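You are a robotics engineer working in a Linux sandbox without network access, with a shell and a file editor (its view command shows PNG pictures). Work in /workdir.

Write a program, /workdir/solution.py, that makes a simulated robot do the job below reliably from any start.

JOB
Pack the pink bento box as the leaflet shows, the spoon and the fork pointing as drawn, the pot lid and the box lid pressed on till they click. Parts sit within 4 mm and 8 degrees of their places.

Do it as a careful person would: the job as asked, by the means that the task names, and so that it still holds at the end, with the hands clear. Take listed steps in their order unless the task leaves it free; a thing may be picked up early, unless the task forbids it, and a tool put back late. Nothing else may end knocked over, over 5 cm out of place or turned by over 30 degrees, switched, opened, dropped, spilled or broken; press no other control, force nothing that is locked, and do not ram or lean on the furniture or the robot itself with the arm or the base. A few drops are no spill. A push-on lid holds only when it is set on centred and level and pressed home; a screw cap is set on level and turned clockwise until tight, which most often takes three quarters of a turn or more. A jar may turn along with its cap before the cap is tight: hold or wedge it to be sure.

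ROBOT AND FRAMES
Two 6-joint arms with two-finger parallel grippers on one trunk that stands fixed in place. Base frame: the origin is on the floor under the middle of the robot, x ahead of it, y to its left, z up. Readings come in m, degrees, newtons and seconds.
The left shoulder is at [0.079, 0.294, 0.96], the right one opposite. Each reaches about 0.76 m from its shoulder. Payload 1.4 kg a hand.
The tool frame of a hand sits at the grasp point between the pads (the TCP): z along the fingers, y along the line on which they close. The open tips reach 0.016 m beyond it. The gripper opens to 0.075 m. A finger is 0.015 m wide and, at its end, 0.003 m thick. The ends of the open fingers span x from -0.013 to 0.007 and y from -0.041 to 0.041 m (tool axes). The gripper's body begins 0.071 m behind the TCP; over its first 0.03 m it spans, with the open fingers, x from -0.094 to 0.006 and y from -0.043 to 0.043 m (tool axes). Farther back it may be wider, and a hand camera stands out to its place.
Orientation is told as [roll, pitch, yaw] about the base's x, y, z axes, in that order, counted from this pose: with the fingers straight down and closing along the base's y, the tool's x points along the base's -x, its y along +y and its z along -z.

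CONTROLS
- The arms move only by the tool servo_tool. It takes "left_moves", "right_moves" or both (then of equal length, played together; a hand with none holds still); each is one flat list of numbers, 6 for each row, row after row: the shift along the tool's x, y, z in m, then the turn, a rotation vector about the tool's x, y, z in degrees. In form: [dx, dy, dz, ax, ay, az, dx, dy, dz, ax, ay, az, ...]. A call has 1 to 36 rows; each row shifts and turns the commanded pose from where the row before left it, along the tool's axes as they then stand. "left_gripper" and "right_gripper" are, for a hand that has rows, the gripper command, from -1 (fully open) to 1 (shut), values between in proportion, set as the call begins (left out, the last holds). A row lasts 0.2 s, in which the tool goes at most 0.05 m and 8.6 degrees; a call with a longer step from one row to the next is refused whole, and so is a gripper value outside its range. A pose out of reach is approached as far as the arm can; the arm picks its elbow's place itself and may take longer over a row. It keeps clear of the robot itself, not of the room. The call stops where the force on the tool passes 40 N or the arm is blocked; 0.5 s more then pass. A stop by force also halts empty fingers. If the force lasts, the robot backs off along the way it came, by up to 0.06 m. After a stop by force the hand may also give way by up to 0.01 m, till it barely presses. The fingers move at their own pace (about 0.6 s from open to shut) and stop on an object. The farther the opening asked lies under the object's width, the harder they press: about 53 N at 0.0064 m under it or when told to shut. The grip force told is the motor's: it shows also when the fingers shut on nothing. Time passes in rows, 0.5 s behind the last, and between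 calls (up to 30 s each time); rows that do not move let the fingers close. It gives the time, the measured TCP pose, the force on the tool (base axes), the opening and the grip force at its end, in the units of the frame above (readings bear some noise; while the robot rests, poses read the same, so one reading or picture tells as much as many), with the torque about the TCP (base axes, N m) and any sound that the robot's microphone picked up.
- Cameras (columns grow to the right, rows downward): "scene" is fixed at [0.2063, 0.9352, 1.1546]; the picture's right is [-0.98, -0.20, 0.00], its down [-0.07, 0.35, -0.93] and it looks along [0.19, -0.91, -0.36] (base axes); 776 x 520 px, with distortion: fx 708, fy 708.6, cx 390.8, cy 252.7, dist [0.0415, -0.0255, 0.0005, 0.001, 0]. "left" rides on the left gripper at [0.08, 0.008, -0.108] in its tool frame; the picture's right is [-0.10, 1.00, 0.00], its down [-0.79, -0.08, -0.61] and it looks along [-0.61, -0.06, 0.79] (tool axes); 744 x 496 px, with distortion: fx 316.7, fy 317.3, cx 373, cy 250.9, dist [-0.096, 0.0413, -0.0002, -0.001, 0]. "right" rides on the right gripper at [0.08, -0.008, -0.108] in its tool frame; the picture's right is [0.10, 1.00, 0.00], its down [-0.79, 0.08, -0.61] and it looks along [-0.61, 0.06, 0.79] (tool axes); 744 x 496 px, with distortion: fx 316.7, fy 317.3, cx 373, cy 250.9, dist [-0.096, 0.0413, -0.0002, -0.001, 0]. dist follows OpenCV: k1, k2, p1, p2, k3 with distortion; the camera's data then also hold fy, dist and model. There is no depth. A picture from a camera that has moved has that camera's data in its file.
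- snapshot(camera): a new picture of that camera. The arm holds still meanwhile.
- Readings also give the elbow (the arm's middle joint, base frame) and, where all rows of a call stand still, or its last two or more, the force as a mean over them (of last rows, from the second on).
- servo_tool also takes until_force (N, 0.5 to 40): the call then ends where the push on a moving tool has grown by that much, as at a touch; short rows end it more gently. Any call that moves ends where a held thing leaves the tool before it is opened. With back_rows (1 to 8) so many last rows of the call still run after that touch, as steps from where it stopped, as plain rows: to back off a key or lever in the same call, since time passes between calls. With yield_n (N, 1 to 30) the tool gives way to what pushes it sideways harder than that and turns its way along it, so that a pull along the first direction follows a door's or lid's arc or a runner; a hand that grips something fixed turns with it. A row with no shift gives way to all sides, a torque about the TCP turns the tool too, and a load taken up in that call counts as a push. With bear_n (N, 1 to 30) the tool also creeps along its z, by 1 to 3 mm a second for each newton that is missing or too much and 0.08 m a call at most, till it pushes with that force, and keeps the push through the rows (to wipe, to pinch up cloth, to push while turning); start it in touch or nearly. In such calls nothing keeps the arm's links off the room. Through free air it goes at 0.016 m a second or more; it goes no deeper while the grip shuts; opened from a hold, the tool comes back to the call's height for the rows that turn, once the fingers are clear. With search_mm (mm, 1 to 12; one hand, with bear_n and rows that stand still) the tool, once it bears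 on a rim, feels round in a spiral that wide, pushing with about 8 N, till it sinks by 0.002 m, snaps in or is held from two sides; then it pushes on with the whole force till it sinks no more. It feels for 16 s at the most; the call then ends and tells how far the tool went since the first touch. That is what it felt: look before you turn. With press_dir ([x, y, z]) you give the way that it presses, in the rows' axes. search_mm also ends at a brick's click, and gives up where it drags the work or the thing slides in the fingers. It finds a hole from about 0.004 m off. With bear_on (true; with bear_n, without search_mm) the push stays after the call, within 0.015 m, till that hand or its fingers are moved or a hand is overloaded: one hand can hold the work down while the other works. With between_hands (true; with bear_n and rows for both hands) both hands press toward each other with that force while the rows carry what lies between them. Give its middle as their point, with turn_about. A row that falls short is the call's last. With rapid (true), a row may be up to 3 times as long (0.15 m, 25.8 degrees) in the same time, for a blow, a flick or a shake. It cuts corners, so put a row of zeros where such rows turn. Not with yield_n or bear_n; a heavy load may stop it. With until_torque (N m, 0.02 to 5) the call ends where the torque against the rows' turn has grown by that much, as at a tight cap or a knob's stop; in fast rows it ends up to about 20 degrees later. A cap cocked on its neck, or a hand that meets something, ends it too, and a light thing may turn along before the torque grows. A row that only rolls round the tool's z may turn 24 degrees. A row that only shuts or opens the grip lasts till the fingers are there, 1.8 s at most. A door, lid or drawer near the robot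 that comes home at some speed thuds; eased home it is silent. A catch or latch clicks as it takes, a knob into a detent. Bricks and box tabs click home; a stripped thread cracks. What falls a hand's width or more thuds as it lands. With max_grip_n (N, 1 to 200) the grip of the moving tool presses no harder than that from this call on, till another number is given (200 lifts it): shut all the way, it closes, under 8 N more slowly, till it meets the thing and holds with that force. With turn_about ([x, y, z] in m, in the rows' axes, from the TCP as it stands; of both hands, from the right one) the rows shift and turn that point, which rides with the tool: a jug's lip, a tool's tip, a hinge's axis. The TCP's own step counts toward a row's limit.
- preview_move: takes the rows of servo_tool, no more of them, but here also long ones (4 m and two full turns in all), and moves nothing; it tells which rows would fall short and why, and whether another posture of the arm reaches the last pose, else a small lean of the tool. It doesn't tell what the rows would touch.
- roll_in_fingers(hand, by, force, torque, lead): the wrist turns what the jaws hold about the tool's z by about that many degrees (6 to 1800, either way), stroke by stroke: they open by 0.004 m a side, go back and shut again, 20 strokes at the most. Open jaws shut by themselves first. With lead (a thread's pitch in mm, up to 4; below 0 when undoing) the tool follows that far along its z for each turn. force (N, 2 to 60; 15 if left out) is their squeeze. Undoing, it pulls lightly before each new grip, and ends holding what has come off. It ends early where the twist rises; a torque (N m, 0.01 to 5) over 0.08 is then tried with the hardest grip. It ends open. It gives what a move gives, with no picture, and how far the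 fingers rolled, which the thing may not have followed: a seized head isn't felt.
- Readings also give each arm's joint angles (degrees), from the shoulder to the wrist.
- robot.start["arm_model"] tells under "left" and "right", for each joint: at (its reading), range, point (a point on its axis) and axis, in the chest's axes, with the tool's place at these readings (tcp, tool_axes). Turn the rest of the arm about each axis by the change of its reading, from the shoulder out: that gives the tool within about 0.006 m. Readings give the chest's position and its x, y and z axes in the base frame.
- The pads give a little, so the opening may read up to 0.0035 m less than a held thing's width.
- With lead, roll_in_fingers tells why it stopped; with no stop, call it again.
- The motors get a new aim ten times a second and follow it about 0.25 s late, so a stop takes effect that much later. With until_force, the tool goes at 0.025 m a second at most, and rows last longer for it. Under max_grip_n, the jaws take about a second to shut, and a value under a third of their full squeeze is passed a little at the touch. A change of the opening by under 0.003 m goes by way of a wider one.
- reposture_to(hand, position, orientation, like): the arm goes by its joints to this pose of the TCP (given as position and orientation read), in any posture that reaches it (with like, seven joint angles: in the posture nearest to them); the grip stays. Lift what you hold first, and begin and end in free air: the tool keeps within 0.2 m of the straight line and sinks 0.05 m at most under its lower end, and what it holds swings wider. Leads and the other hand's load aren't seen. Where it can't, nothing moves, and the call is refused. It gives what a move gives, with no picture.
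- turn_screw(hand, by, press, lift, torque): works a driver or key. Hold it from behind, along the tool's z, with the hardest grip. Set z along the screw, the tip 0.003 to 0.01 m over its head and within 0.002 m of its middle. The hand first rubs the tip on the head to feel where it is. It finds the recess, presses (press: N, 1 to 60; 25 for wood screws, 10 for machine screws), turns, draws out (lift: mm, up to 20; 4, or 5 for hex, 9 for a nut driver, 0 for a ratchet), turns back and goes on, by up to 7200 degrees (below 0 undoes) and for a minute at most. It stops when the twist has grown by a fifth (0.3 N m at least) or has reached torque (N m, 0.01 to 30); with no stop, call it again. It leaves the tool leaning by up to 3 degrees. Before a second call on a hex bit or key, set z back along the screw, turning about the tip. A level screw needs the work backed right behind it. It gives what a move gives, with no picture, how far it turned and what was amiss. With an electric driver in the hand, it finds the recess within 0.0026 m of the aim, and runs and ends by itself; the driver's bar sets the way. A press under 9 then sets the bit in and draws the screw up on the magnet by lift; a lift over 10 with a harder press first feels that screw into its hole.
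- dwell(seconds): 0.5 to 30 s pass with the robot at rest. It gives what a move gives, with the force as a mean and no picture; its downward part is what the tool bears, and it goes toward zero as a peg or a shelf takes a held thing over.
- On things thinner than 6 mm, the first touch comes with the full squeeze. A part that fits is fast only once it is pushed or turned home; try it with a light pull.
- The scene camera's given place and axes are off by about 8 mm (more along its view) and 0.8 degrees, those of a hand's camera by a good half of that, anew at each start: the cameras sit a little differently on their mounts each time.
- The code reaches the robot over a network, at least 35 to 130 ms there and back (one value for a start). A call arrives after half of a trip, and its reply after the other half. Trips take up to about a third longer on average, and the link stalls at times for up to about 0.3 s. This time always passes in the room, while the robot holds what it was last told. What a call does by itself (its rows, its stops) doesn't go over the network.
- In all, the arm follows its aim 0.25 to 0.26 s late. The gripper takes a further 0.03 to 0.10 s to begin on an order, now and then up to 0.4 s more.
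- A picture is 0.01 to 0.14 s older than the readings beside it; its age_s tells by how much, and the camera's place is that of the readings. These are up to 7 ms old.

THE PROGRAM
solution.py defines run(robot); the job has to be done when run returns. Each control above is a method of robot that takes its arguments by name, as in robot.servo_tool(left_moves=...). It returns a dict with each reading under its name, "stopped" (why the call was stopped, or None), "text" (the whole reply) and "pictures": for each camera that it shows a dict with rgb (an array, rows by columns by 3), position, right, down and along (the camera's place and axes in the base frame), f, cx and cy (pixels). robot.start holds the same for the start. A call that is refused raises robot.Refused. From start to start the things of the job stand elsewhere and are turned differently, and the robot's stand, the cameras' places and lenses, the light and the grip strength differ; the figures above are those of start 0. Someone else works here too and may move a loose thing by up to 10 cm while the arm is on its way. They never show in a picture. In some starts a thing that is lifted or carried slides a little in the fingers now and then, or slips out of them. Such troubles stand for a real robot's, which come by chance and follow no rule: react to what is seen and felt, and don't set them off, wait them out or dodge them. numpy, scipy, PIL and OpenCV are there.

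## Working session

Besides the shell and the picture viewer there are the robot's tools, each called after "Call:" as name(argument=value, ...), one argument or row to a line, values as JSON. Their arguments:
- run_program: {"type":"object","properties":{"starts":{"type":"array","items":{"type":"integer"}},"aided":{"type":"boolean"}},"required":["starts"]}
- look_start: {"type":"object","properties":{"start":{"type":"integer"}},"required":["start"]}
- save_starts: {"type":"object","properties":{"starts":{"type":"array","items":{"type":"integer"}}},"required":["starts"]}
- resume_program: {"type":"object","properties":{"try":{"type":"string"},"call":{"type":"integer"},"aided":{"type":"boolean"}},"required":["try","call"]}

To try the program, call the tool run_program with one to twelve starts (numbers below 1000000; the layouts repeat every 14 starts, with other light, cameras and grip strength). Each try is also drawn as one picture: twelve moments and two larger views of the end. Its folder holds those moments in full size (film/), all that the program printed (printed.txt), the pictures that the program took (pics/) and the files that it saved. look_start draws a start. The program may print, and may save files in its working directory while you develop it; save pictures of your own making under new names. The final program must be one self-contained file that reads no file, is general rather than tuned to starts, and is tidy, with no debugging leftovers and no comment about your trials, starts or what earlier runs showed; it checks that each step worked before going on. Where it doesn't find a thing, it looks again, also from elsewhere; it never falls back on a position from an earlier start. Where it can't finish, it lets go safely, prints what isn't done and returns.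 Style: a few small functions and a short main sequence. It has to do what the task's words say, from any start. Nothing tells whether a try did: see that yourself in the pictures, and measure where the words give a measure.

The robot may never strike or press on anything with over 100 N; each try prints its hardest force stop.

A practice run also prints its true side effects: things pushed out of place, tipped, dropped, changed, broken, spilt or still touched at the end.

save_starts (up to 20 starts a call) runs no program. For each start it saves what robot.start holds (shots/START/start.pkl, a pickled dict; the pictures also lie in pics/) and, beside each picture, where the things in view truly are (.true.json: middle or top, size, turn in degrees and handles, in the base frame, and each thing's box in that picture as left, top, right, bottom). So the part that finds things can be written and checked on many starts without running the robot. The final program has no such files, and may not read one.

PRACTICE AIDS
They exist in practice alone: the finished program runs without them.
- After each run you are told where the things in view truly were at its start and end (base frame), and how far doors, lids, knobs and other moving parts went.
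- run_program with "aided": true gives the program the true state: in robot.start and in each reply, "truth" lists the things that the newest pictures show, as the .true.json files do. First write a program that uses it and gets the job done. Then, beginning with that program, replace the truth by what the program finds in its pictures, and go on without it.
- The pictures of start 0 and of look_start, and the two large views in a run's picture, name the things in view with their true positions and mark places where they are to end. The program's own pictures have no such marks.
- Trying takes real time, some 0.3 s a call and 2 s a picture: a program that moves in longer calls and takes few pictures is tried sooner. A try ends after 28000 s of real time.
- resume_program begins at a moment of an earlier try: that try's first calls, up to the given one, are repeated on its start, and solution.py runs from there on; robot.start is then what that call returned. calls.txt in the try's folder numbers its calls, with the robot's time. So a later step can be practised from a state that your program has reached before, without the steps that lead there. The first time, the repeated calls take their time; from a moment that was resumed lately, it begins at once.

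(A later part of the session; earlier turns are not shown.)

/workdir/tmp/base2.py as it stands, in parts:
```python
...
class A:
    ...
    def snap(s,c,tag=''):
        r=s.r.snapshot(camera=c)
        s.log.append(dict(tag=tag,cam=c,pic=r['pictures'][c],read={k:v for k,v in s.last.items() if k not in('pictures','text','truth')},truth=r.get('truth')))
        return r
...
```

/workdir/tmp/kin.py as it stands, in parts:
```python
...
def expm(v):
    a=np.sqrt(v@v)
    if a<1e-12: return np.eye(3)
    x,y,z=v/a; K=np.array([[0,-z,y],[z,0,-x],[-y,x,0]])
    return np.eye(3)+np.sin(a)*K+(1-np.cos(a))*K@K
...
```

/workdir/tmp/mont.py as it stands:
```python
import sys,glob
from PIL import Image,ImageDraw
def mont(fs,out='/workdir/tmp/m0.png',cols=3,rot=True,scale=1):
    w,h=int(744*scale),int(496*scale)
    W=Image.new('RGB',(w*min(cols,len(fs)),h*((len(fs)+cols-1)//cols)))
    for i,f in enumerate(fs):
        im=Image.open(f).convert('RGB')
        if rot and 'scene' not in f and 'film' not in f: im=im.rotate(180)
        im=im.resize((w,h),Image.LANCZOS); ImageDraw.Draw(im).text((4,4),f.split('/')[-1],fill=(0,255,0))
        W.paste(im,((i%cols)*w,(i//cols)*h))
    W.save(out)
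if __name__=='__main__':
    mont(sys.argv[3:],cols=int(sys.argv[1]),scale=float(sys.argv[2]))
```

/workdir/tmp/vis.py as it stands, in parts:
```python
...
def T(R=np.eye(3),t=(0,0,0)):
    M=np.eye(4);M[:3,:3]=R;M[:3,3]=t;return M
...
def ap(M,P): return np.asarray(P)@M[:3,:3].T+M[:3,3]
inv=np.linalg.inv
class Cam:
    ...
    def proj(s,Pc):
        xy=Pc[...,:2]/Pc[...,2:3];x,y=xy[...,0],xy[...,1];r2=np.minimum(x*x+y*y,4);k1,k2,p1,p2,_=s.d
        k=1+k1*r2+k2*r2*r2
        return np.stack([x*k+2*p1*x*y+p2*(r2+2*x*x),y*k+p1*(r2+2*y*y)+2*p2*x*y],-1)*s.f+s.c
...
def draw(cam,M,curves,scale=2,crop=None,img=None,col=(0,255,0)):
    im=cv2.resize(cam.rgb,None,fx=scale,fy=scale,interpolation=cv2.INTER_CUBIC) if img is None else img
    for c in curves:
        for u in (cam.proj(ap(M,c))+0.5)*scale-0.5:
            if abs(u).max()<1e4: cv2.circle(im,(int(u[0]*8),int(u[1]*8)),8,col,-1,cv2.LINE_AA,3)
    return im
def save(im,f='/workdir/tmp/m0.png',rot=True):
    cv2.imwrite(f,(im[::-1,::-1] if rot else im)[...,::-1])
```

View /workdir/tmp/m0.png

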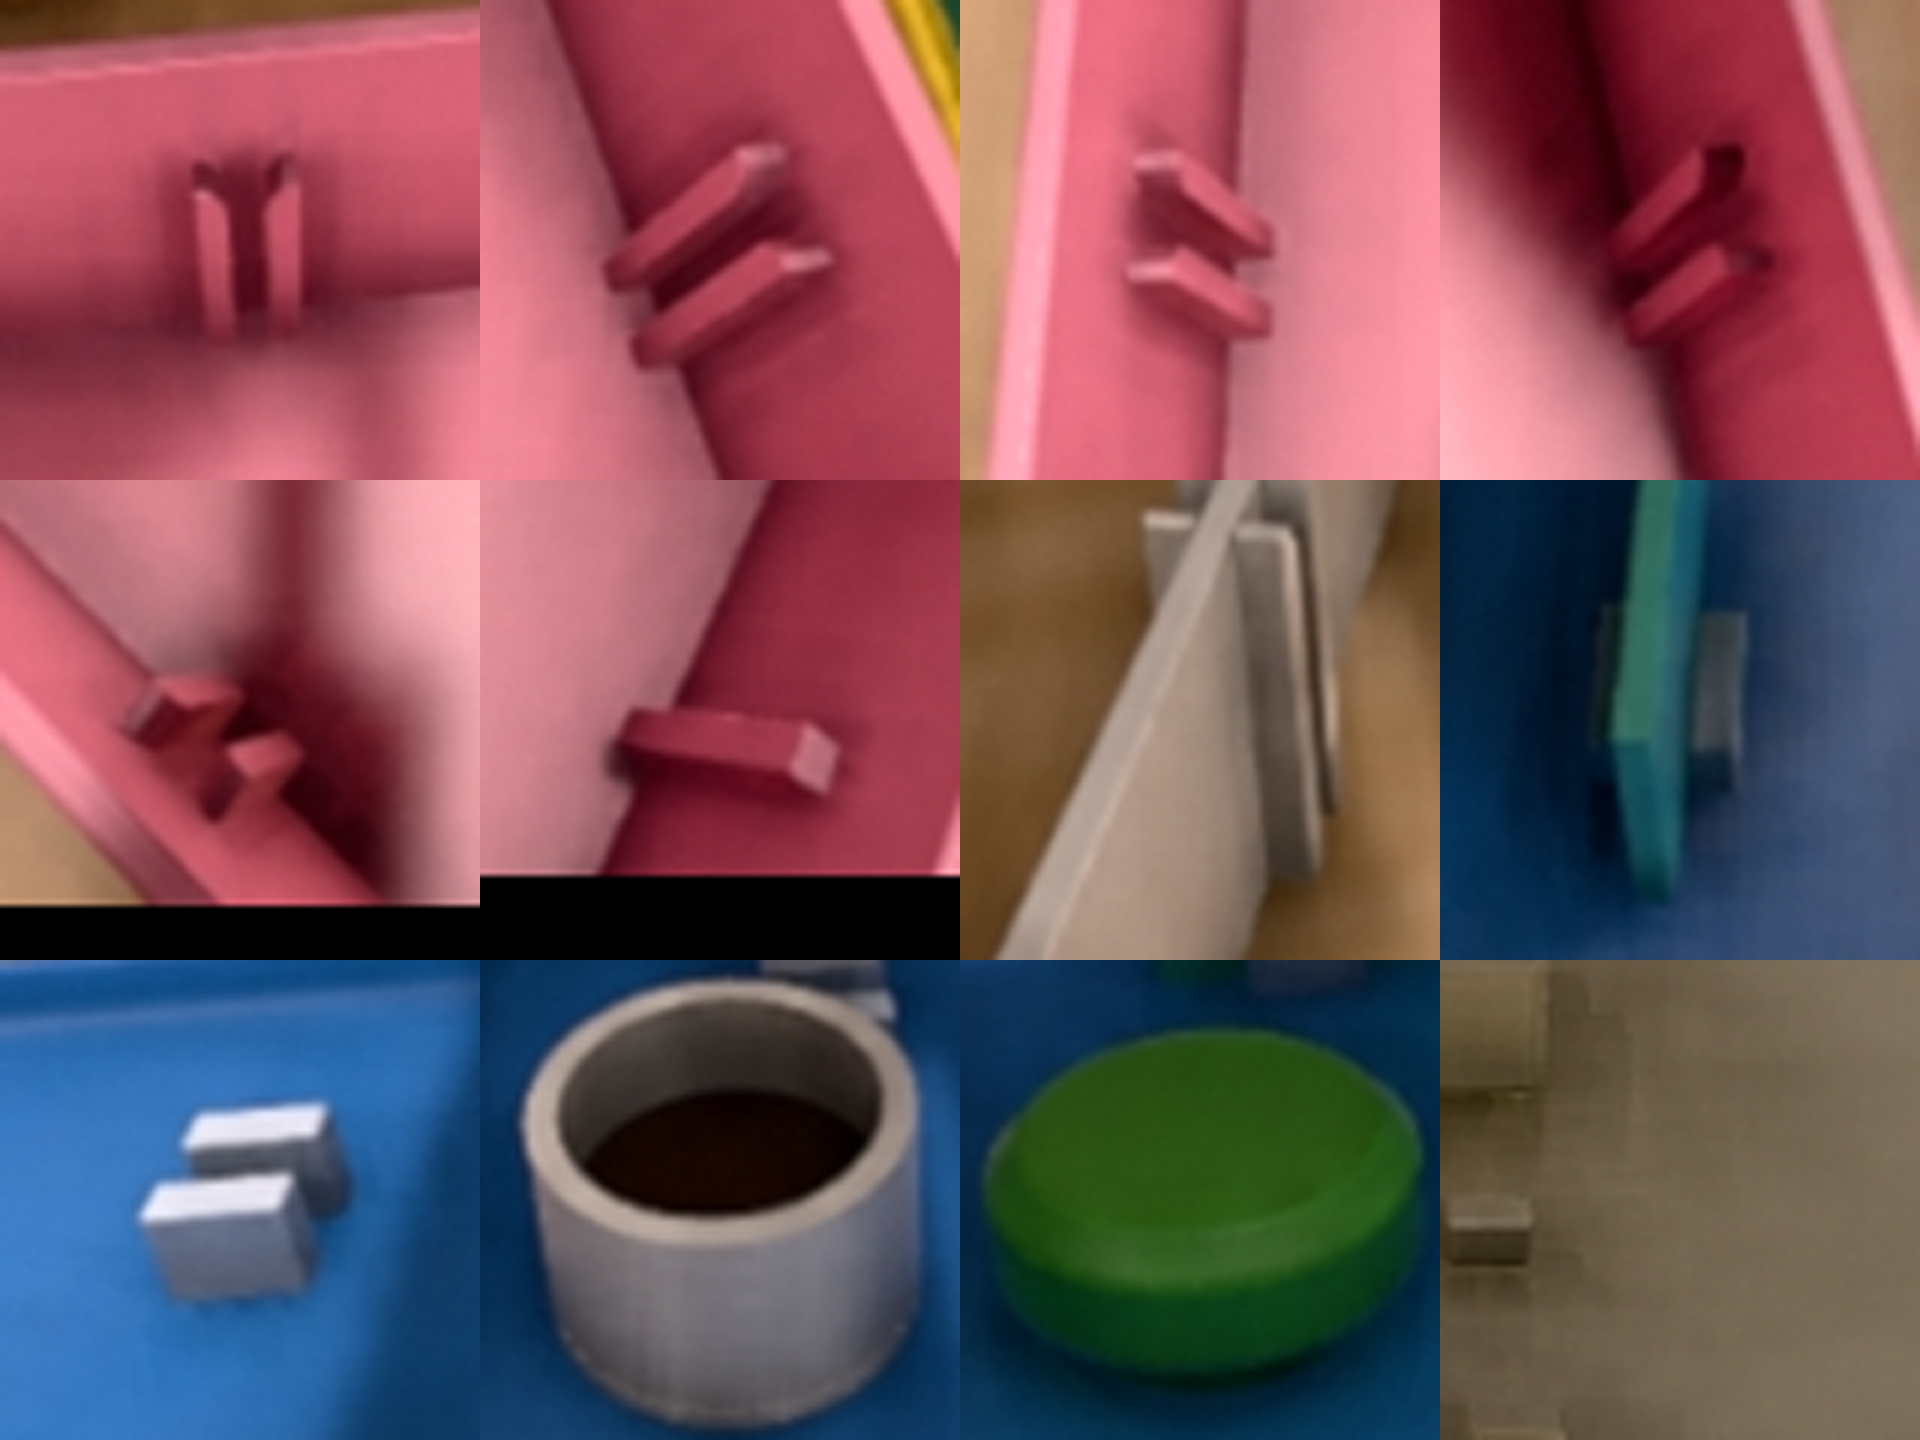

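```bash
cd /workdir; python3 tmp/mont.py 6 0.45 $(for i in $(seq 1 30); do echo shots/$i/pics/000_left.png; done)
```

```text
(no output)
```

View /workdir/tmp/m0.png

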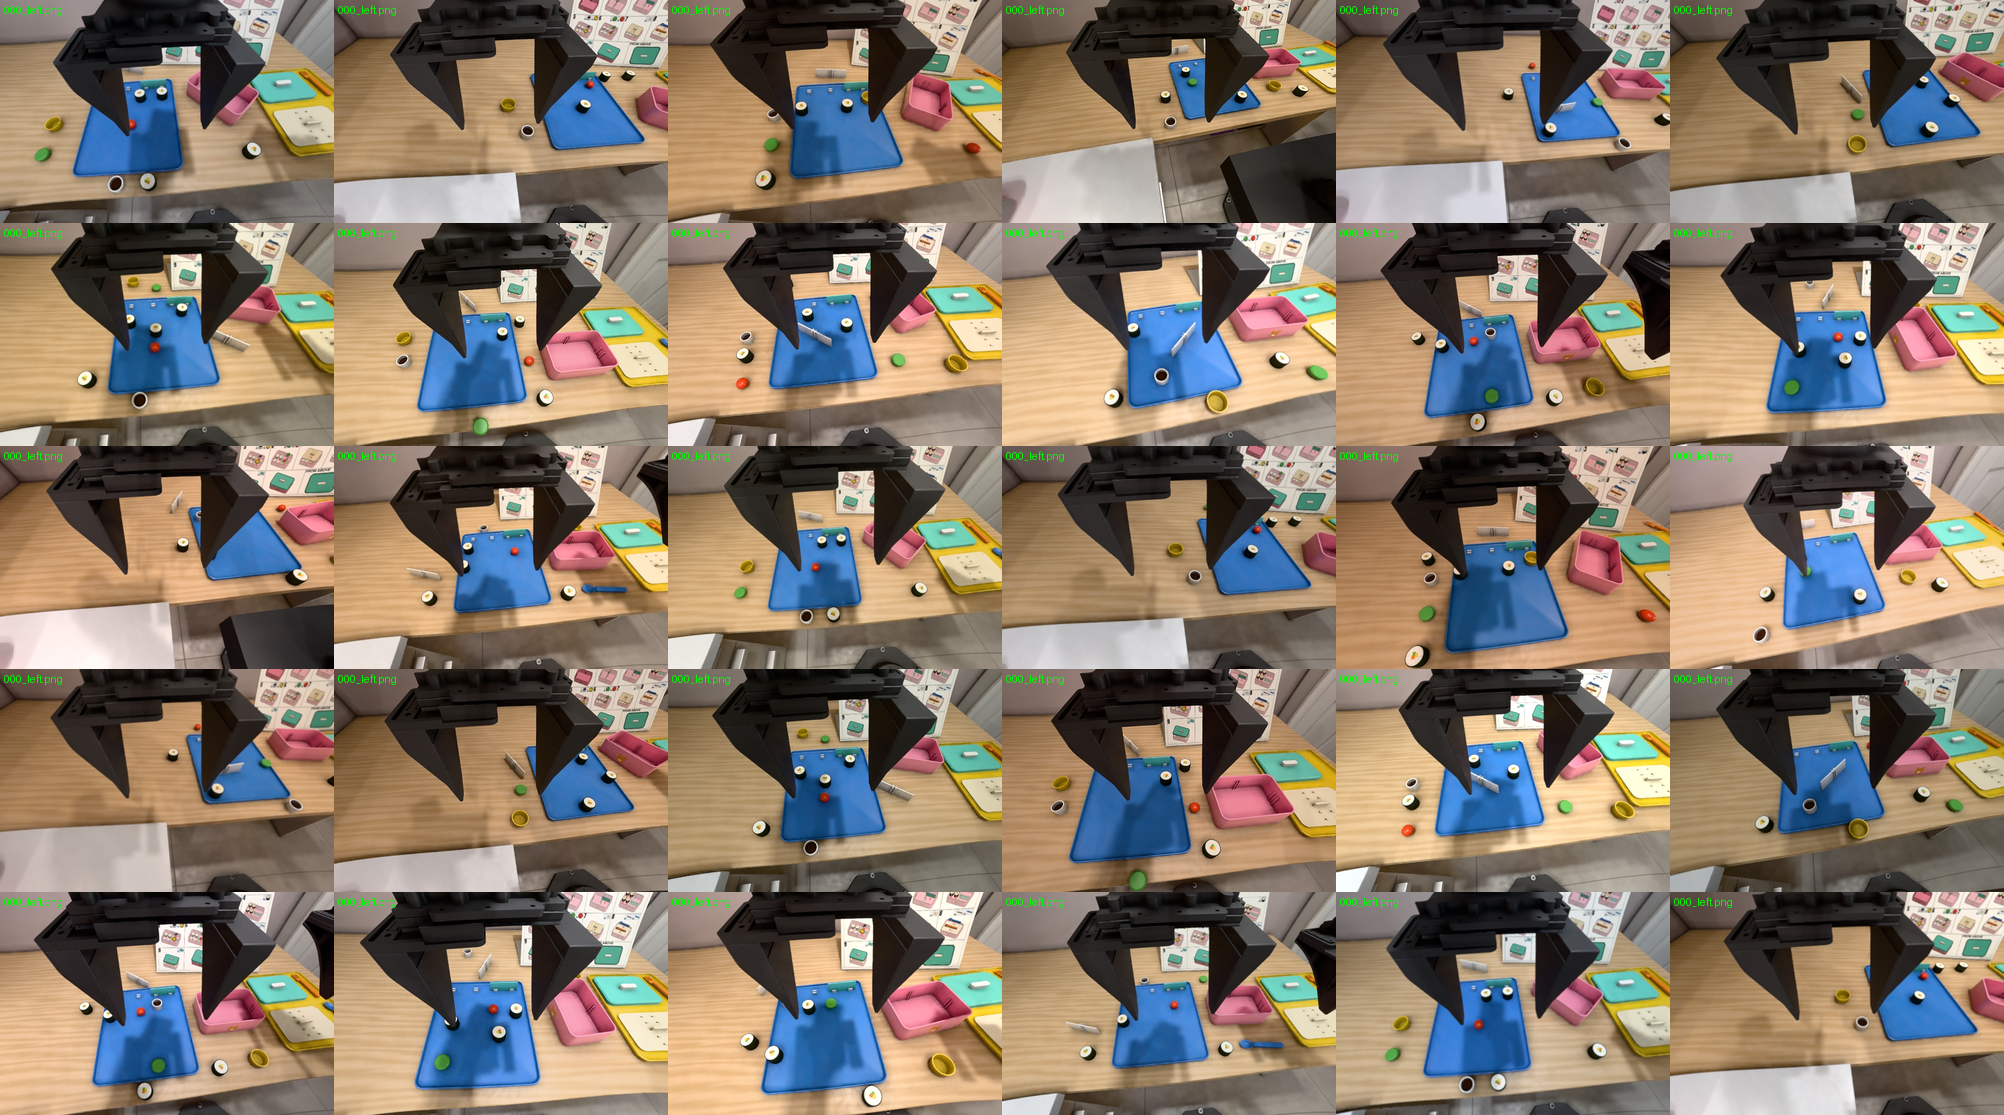

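```bash
cd /workdir; cat > tmp/finger.py <<'E'
import sys;sys.path.insert(0,'tmp')
from vis import *
from scipy.optimize import least_squares
from scipy.sparse import lil_matrix
def mount(h):
    s=1 if h=='left' else -1
    al=np.array([-0.609,-0.06*s,0.791]);ri=np.array([-0.0977*s,0.9952,0])
    R=Rot.from_matrix(np.c_[ri,np.cross(al,ri),al]).as_matrix()
    return T(R,(0.08,0.008*s,-0.108))
def search(g,uv,n,k):
    s=np.arange(-k-1,k+1.01,0.5)
    p=uv[:,None]+n[:,None]*s[None,:,None]
    v=cv2.remap(g,p[...,0].astype('f4'),p[...,1].astype('f4'),cv2.INTER_CUBIC,borderMode=cv2.BORDER_REPLICATE)
    d=(v[:,2:]-v[:,:-2]);ins=np.concatenate([np.repeat(v[:,:1],4,1),v[:,:-6]],1)
    sc=np.minimum(d,25)*(ins<75)*np.exp(-0.5*(s[1:-1]/k)**2)+0.2*d*(ins<75)
    i=np.clip(sc.argmax(1),1,d.shape[1]-2);r=np.arange(len(i))
    for _ in range(2): i=np.clip(i+np.sign(d[r,i+1]-d[r,i-1]).astype(int)*(np.maximum(d[r,i+1],d[r,i-1])>d[r,i]),1,d.shape[1]-2)
    a,b,c=d[r,i-1],d[r,i],d[r,i+1]
    off=s[1:-1][i]+0.5*np.clip(0.5*(a-c)/np.minimum(a-2*b+c,-1e-6),-1,1)
    return uv+n*off[:,None],sc.max(1)>6
# vertices of the +y finger (y from the pad)
V0=np.array([[.006,.020,-.045],[.006,.005,.001],[.006,.002,.016],[.006,0,.016],[-.005,0,.016],[-.03,0.001,-.014]])
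def samples(V,w,side,outer=True):
    P=[];D=[]
    for a,b,us in ((0,1,np.linspace(.25,.92,10)),(1,2,np.linspace(.15,.85,5)),(2,3,[.5]),(3,4,[.3,.5,.7]),(4,5,np.linspace(.1,1,10))):
        for u in us:P.append(V[a]*(1-u)+V[b]*u);D.append(V[b]-V[a])
    P=np.array(P)+[0,w/2,0];D=np.array(D)
    return P*[1,side,1],D*[1,side,1]*side
def pts(V,w):
    a=samples(V,w,1);b=samples(V,w,-1);return np.vstack([a[0],b[0]]),np.vstack([a[1],b[1]])
def pose(M0,x): return T(expm(x[3:]),x[:3]+M0[:3,3])@T(M0[:3,:3])
def project(c,M,V,w):
    P,D=pts(V,w);Mi=inv(M);uv=c.proj(ap(Mi,P));t=c.proj(ap(Mi,P+1e-3*D))-uv;t/=np.linalg.norm(t,axis=1)[:,None]
    return uv,np.c_[t[:,1],-t[:,0]]*-1
if __name__=='__main__':
    views=[]
    for s in range(34):
        st=pickle.load(open(f'shots/{s}/start.pkl','rb'))
        for h in('left','right'): views.append([Cam(st['pictures'][h]),(s,h),0.075])
    for l in pickle.load(open('runs/007_start13/log.pkl','rb')):
        if l['tag']=='grip' and l['read'][l['cam']+'_gripper_width']>0.05: views.append([Cam(l['pic']),(13,l['cam']),l['read'][l['cam']+'_gripper_width']])
        elif l['tag']=='grip' and l['read'][l['cam']+'_gripper_width']>0.005: views.append([Cam(l['pic']),(13,l['cam']),l['read'][l['cam']+'_gripper_width']])
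    keys=sorted({v[1] for v in views});X={k:np.zeros(6) for k in keys};V=V0.copy()
    for v in views: v.append(cv2.GaussianBlur(v[0].rgb.max(2).astype('f4'),(0,0),0.6))
    # coarse
    rng=np.random.default_rng(0)
    for c,k,w,g in views[:68]:
        best=None;M0=mount(k[1]);dark=cv2.GaussianBlur((g<70).astype('f4'),(0,0),1.5)
        for dz in np.arange(-.02,.021,.003):
            uv,n=project(c,pose(M0,np.r_[M0[:3,2]*dz,0,0,0]),V,w)
            ker=np.zeros(g.shape,'f4')
            for p,sg in((uv-3*n,1),(uv+3*n,-1)):
                p=p.round().astype(int);np.add.at(ker,(p[:,1],p[:,0]),sg)
            r=cv2.matchTemplate(dark,ker[50:-50,50:-50],cv2.TM_CCORR);j=np.unravel_index(r.argmax(),r.shape)
            if best is None or r.max()>best[0]:best=(r.max(),dz,j)
        _,dz,j=best;X[k][:3]=M0[:3,2]*dz-(M0[:3,0]*(j[1]-50)+M0[:3,1]*(j[0]-50))*(0.135-dz)/317
    for it,kk in enumerate((8,6,4,3,2,2)):
        obs=[]
        for c,k,w,g in views:
            uv,n=project(c,pose(mount(k[1]),X[k]),V,w);e,ok=search(g,uv,n,kk)
            if w<0.05: # the pad edge is the silhouette when nearly shut
                m=np.ones(len(ok),bool);m[16:29]=False;m[45:]=False;ok&=m
            obs.append((e,n,ok))
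        def unpack(z):
            Vv=z[:18].reshape(6,3);return Vv,{k:z[18+6*i:24+6*i] for i,k in enumerate(keys)}
        def res(z):
            Vv,Xx=unpack(z);r=[]
            for (c,k,w,g),(e,n,ok) in zip(views,obs):
                d=((project(c,pose(mount(k[1]),Xx[k]),Vv,w)[0]-e)*n).sum(1)*ok/0.4
                r.append(np.sign(d)*np.sqrt(2*np.log1p(d*d/2)))
            r.append((z[18:].reshape(-1,6)/np.array([.006]*3+[.012]*3)).ravel())
            r.append(((Vv-V0)/0.01).ravel());r.append([(Vv[3,2]-.016)/1e-4,(Vv[2,2]-.016)/1e-4,(Vv[4,2]-.016)/1e-4,(Vv[0,2]+.045)/1e-4,(Vv[5,2]+.014)/1e-4,(Vv[2,0]-Vv[3,0])/1e-4,Vv[3,1]/1e-4,Vv[4,1]/1e-4])
            return np.concatenate(r)
        z=np.r_[V.ravel(),np.concatenate([X[k] for k in keys])];n0=len(res(z));S=lil_matrix((n0,len(z)));m=58
        S[:,:18]=1
        for i,v in enumerate(views):j=keys.index(v[1]);S[i*m:(i+1)*m,18+6*j:24+6*j]=1
        for j in range(len(keys)*6):S[len(views)*m+j,18+j]=1
        so=least_squares(res,z,jac_sparsity=S,x_scale=1e-3,max_nfev=12);V,X=unpack(so.x);print(it,so.cost,np.median(np.abs(so.fun[:len(views)*m]))*0.4)
    print((V*1e3).round(2));A=np.array([X[k] for k in keys]);print(A.mean(0)*[1e3,1e3,1e3,57,57,57],A.std(0)*[1e3,1e3,1e3,57,57,57],np.abs(A).max(0)*[1e3,1e3,1e3,57,57,57])
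    pickle.dump((V,X),open('tmp/finger.pkl','wb'))
    ims=[]
    for c,k,w,g in views[0:40:5]+views[68:72]:
        ims.append(draw(c,inv(pose(mount(k[1]),X[k])),[pts(V,w)[0]],2)[::-1,::-1][300:660,400:1100])
    save(np.vstack([np.hstack(ims[i:i+3]) for i in range(0,12,3)]),rot=False)
E
time python3 tmp/finger.py
```

```text
0 1532.3642023160608 0.1555093447814914
1 713.1951427085576 0.1089361338810968
2 633.2276785349846 0.09930585574566524
3 611.3295269175765 0.09524910112391821
4 585.4622927948711 0.09396170512297558
5 576.578739729431 0.09242306066172226
[[ 7.250e+00  2.123e+01 -4.500e+01]
 [ 6.950e+00  7.440e+00 -1.116e+01]
 [ 6.790e+00  2.760e+00  1.602e+01]
 [ 6.820e+00  8.000e-02  1.603e+01]
 [-5.400e+00 -4.000e-02  1.591e+01]
 [-3.114e+01  9.000e-01 -1.400e+01]]
[-0.00643494 -0.00406113  2.0141833  -0.0944743   0.04444195 -0.08227476] [3.54003853 2.71823811 4.36881948 0.28906377 0.25484385 0.25671693] [10.72905864  7.33454165 12.8287903   0.76213628  0.59737481  0.69256661]
real	1m57.296s
user	1m52.561s
sys	0m3.170s
```

View /workdir/tmp/m0.png

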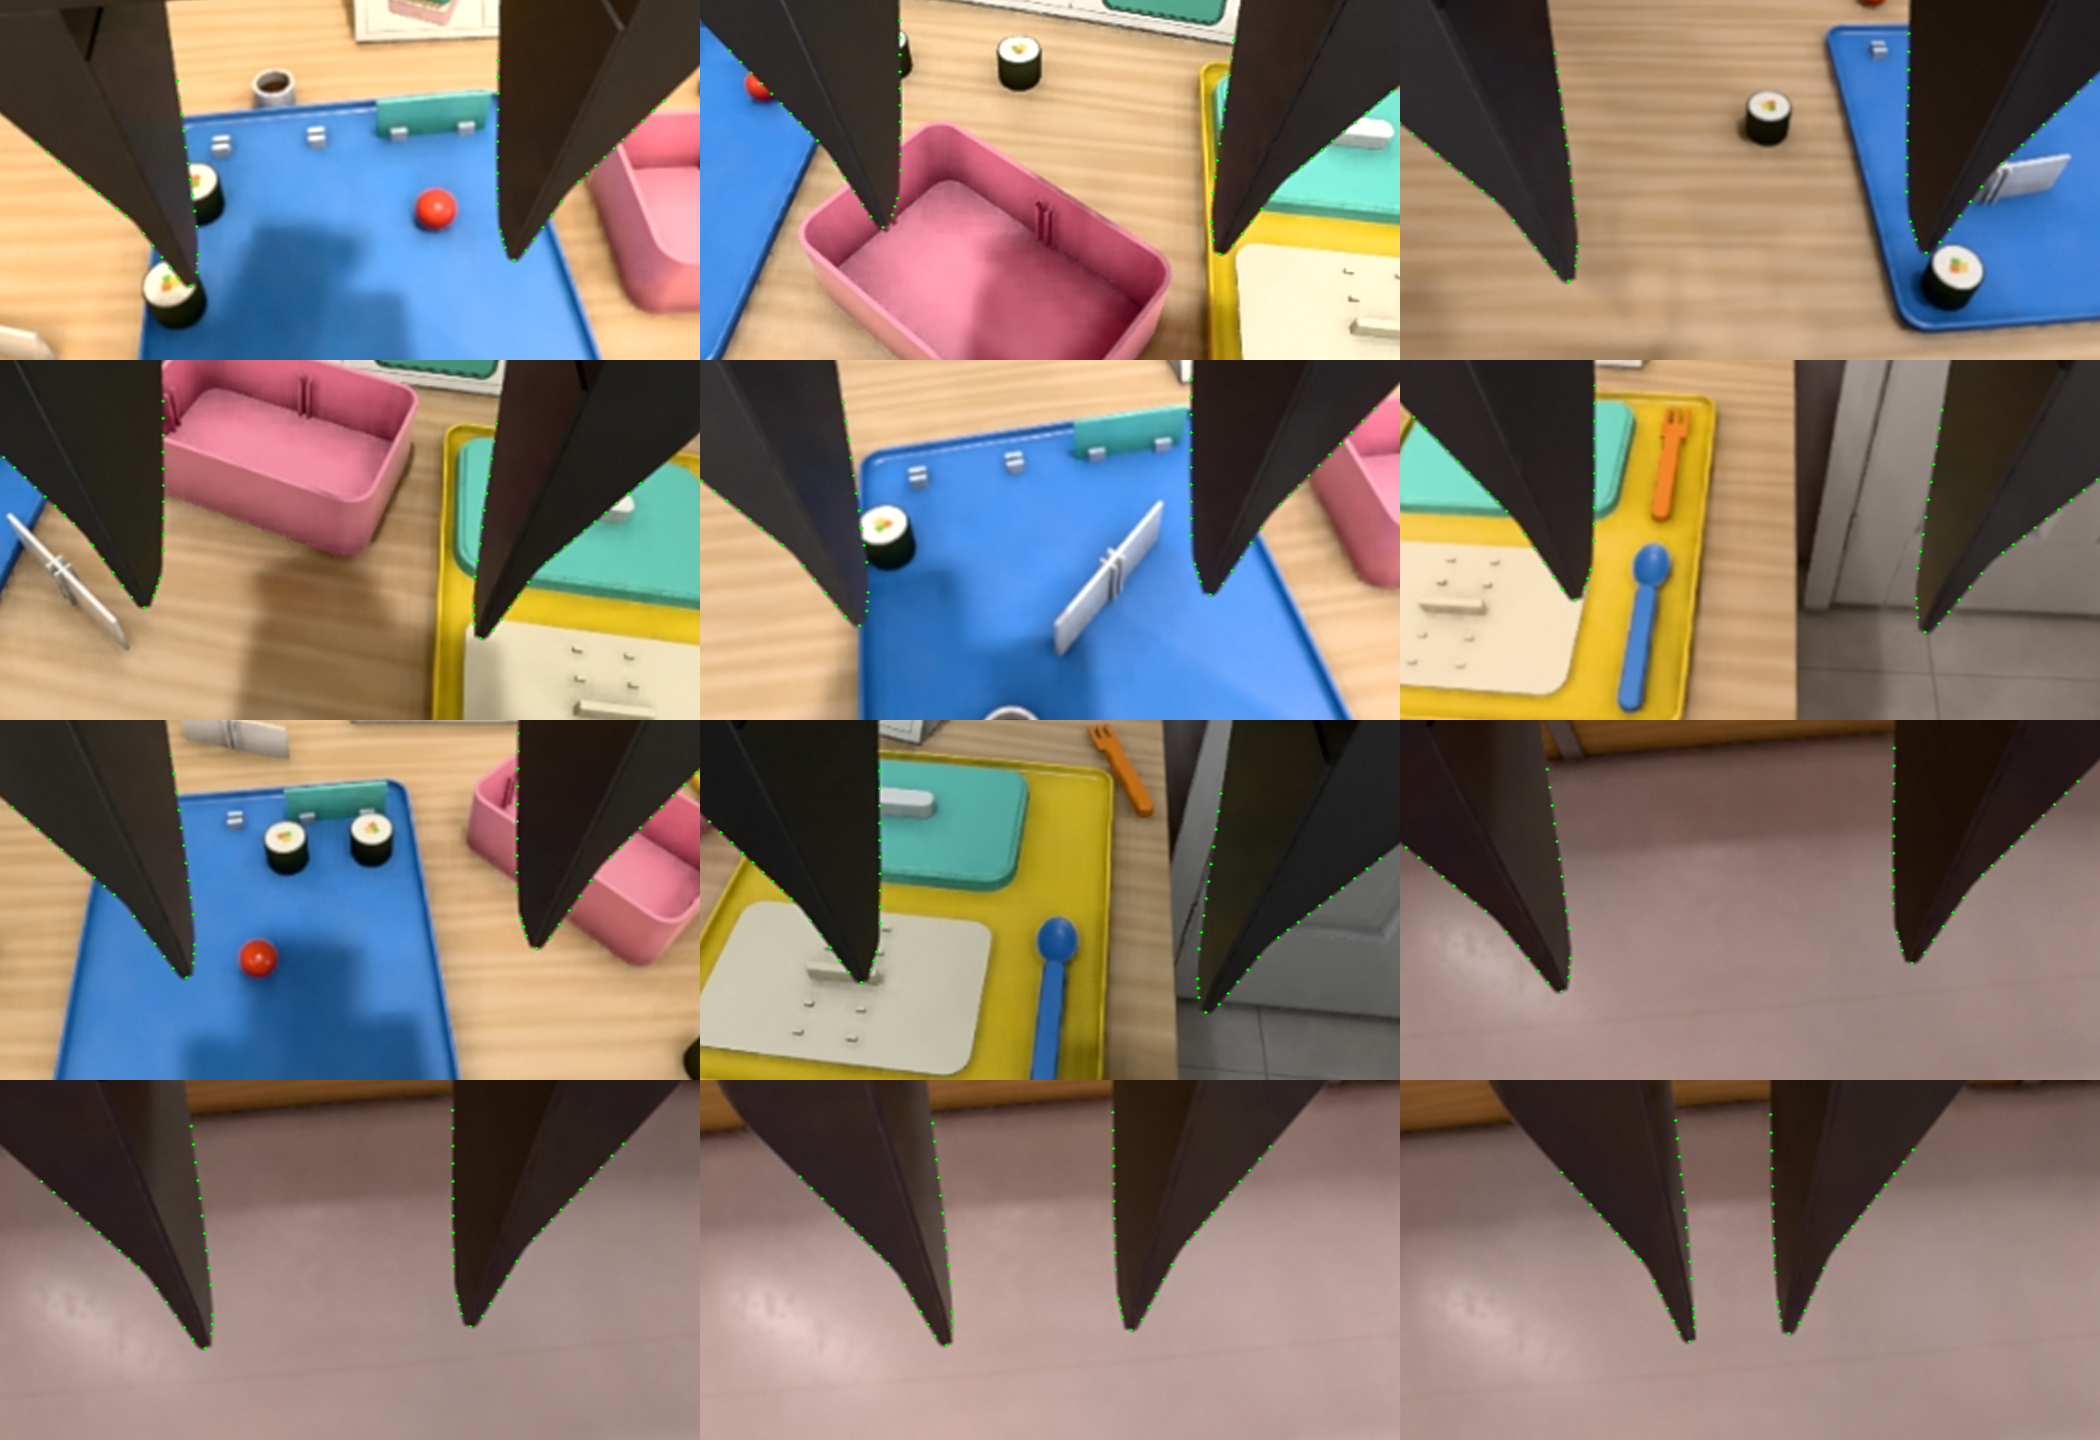

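```bash
cd /workdir; cat > tmp/t.py <<'E'
import sys;sys.path.insert(0,'tmp')
from vis import *
import json,collections
from finger import mount,pose
V,X=pickle.load(open('tmp/finger.pkl','rb'))
rows=collections.defaultdict(list)
for s in range(34):
    st=pickle.load(open(f'shots/{s}/start.pkl','rb'))
    for h in('left','right'):
        im=st['pictures'][h]['rgb']
        for t in json.load(open(f'shots/{s}/pics/000_{h}.true.json'))['things']:
            l,tp,r,b=t['box']
            if l<2 or tp<2 or r>742 or b>494: continue
            c=im[tp:b,l:r]
            if (c.max(2)<60).mean()>(0.5 if 'roll' in t['name'] else 0.15) or c.size==0: continue
            rows[t['name']].append(cv2.resize(c,(48,48),interpolation=cv2.INTER_AREA)[::-1,::-1])
W=[]
for k,v in rows.items():
    print(k,len(v)); v=(v[::max(1,len(v)//36)]+[np.zeros((48,48,3),'u1')]*40)[:36]; W.append(np.hstack(v))
save(np.vstack(W),rot=False)
# hue/sat histogram over everything
H=np.zeros((256,360))
for s in range(34):
    st=pickle.load(open(f'shots/{s}/start.pkl','rb'))
    for h in('left','right'):
        hsv=cv2.cvtColor(cv2.GaussianBlur(st['pictures'][h]['rgb'],(0,0),0.8).astype('f4')/255,cv2.COLOR_RGB2HSV).reshape(-1,3);hsv=hsv[hsv[:,2]>0.25]
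        np.add.at(H,((hsv[:,1]*255).astype(int),((hsv[:,0]+60)%360).astype(int)),1)
H=np.log1p(H);H=(H/H.max()*255).astype('u1');H=cv2.resize(cv2.applyColorMap(H,cv2.COLORMAP_TURBO),None,fx=4,fy=2.5)
for d in range(-60,300,20): cv2.putText(H,str(d),((d+60)*4,630),0,0.5,(255,255,255));cv2.line(H,((d+60)*4,0),((d+60)*4,640),(90,90,90))
for d in range(1,10): cv2.putText(H,str(d/10),(0,int(d*64)),0,0.5,(255,255,255));cv2.line(H,(0,d*64),(1440,d*64),(90,90,90))
cv2.imwrite('tmp/m1.png',H)
E
python3 tmp/t.py
```

```text
Traceback (most recent call last):
  File "/workdir/tmp/t.py", line 12, in <module>
    l,tp,r,b=t['box']
             ~^^^^^^^
KeyError: 'box'
```

View /workdir/tmp/m0.png

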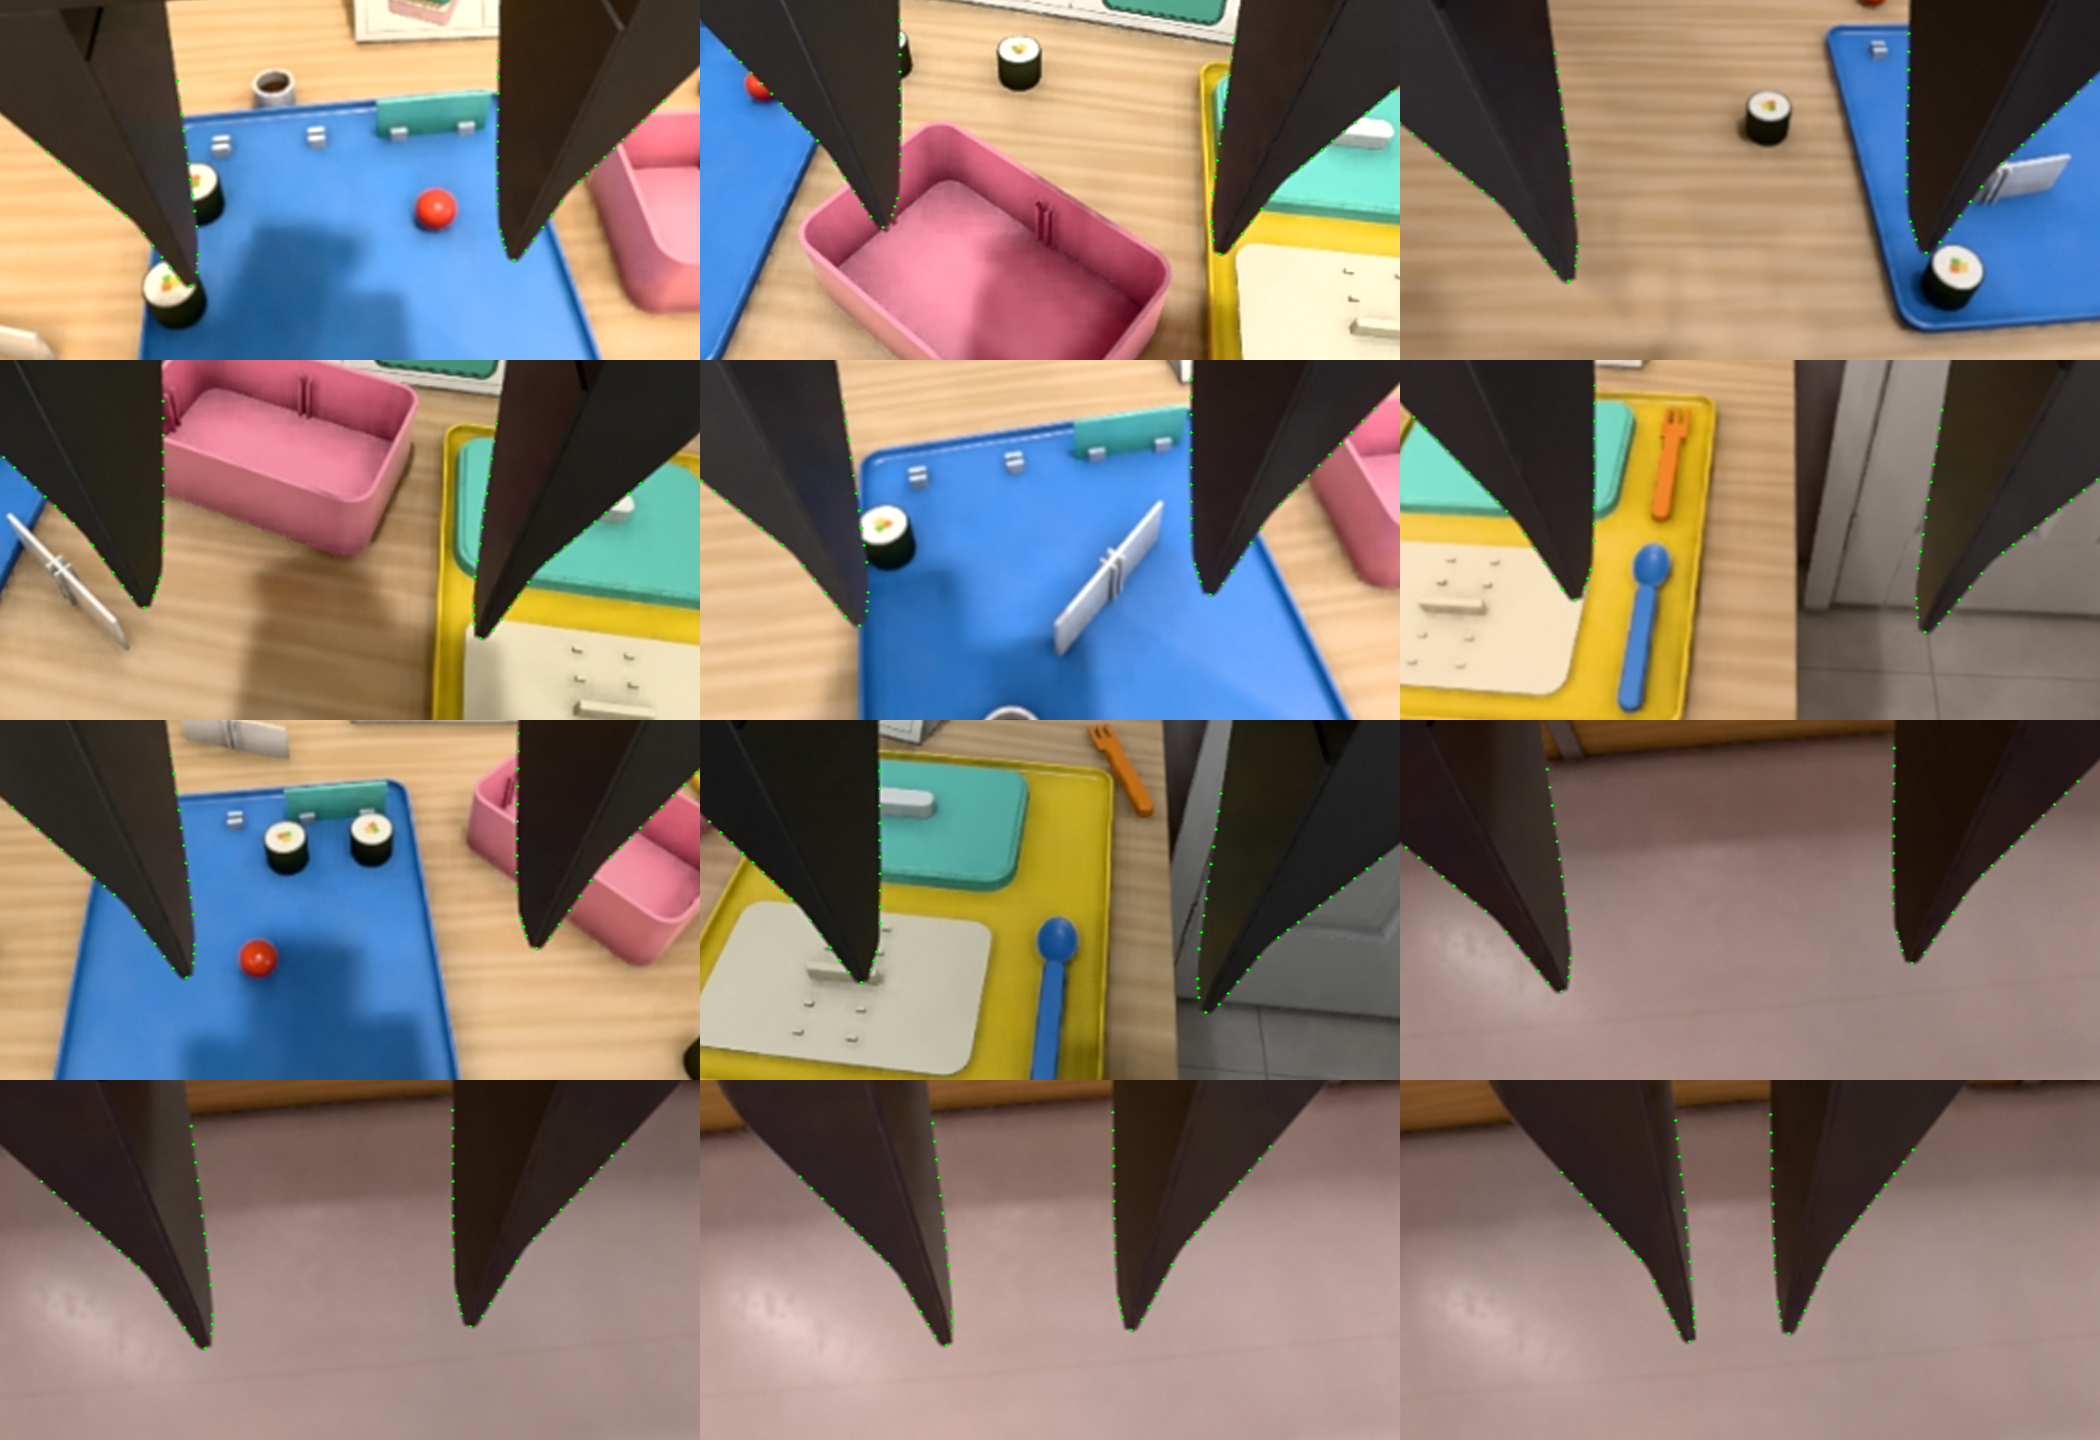

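View /workdir/tmp/m1.png

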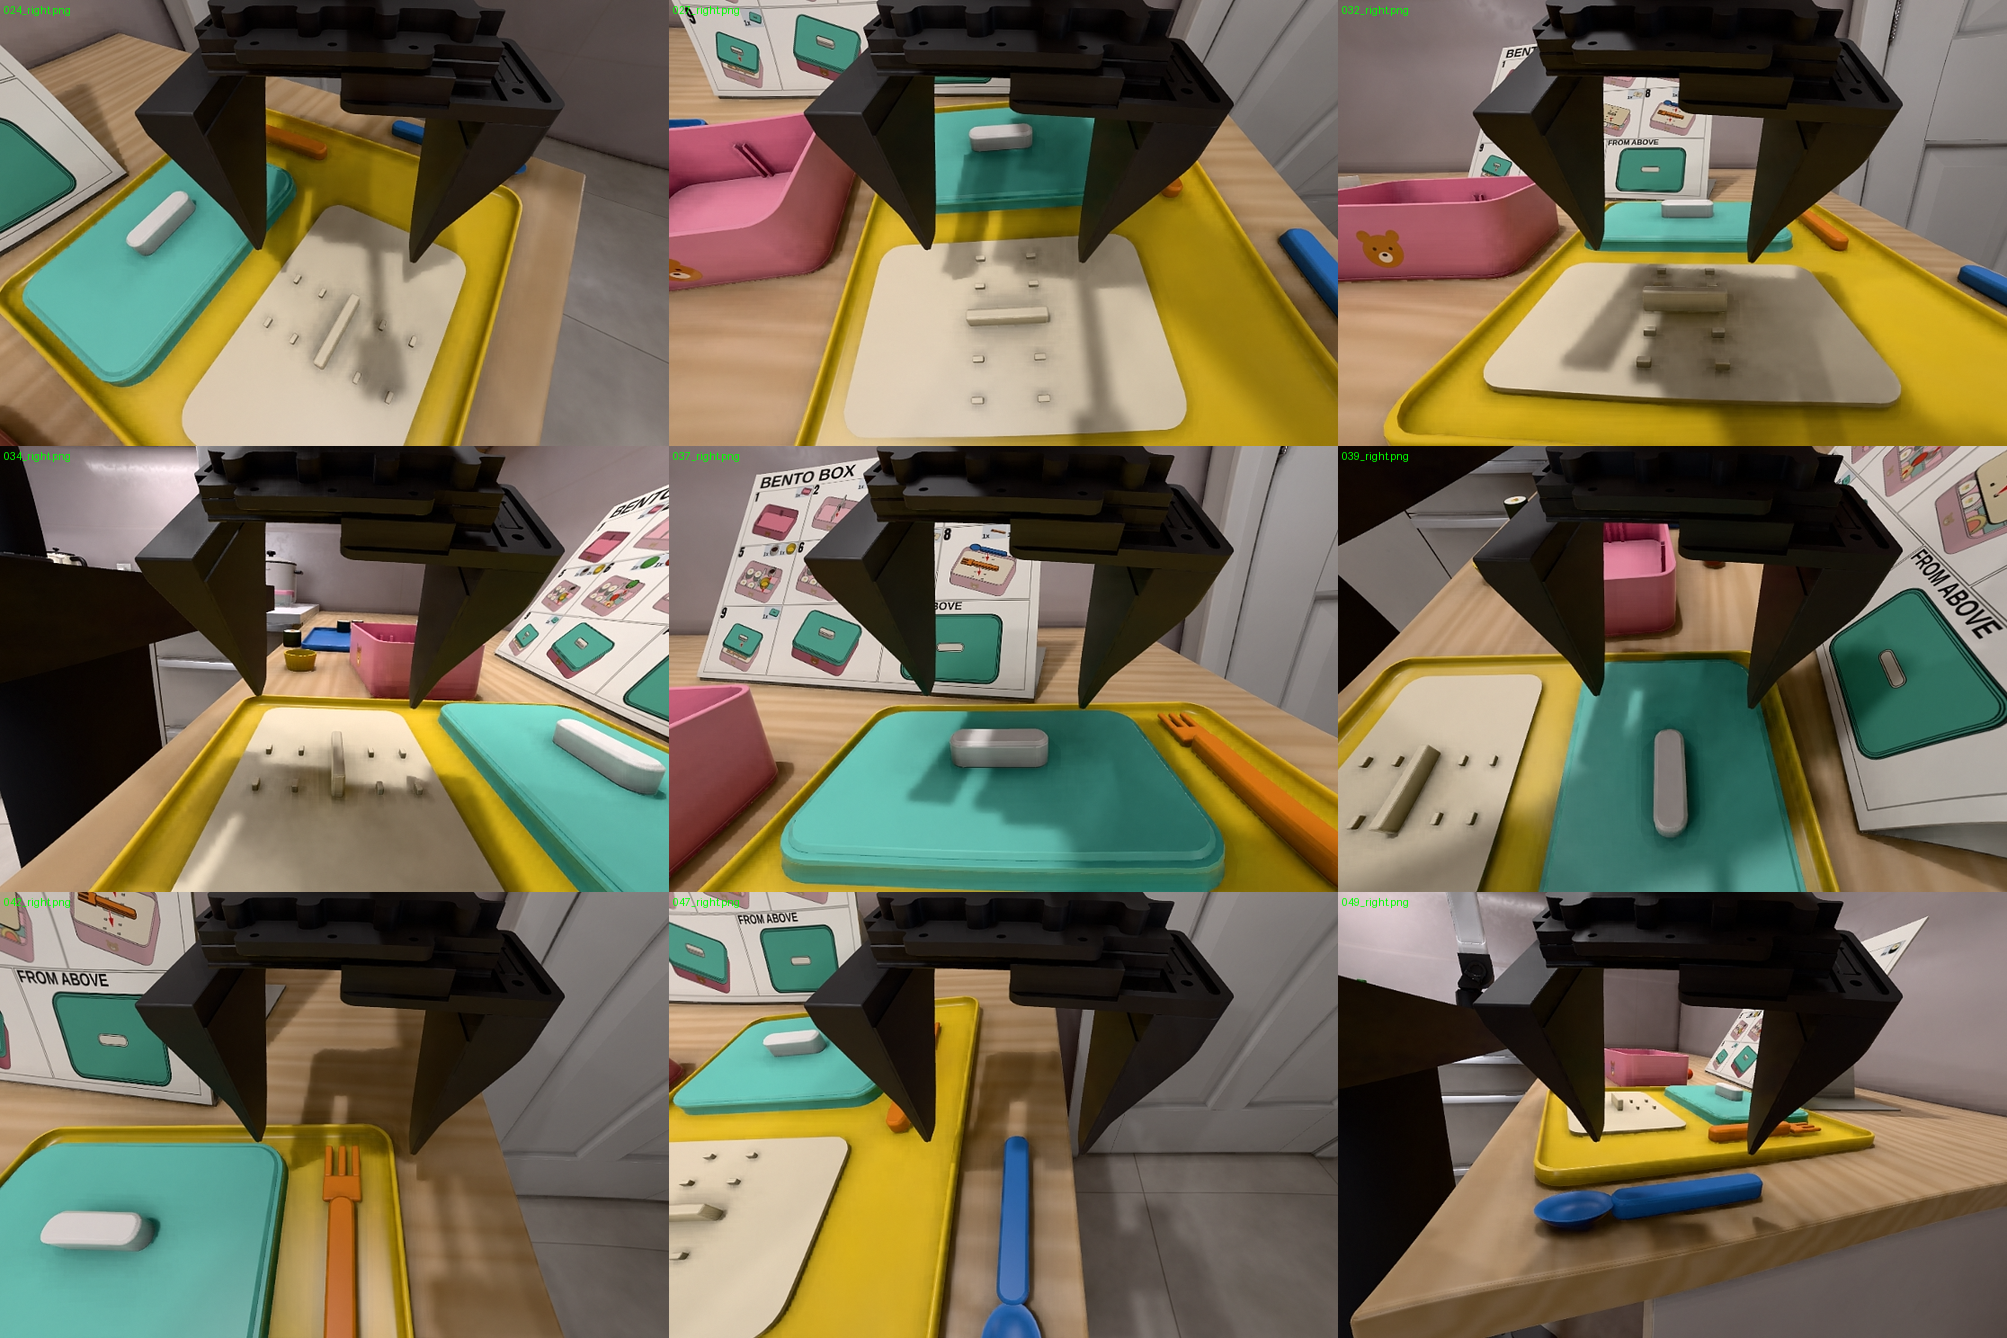

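```bash
cd /workdir; sed -i "s/            l,tp,r,b=t\['box'\]/            l,tp,r,b=t.get('box',[0,0,0,0])/" tmp/t.py; python3 tmp/t.py && python3 -c "
import cv2,numpy as np
a=cv2.imread('tmp/m0.png');b=cv2.imread('tmp/m1.png')
a=cv2.resize(a,(1440,int(a.shape[0]*1440/a.shape[1])))
cv2.imwrite('tmp/m2.png',np.vstack([a,b]))"
```

```text
pink bento box 32
long white divider 36
short teal divider 34
rice roll 169
yellow fluted cup 37
cherry tomato 50
white sauce pot 23
blue baby spoon 33
blue tray 24
cream cutlery deck 34
orange baby fork 41
teal bento lid 22
green pot lid 39
yellow tray 8
```

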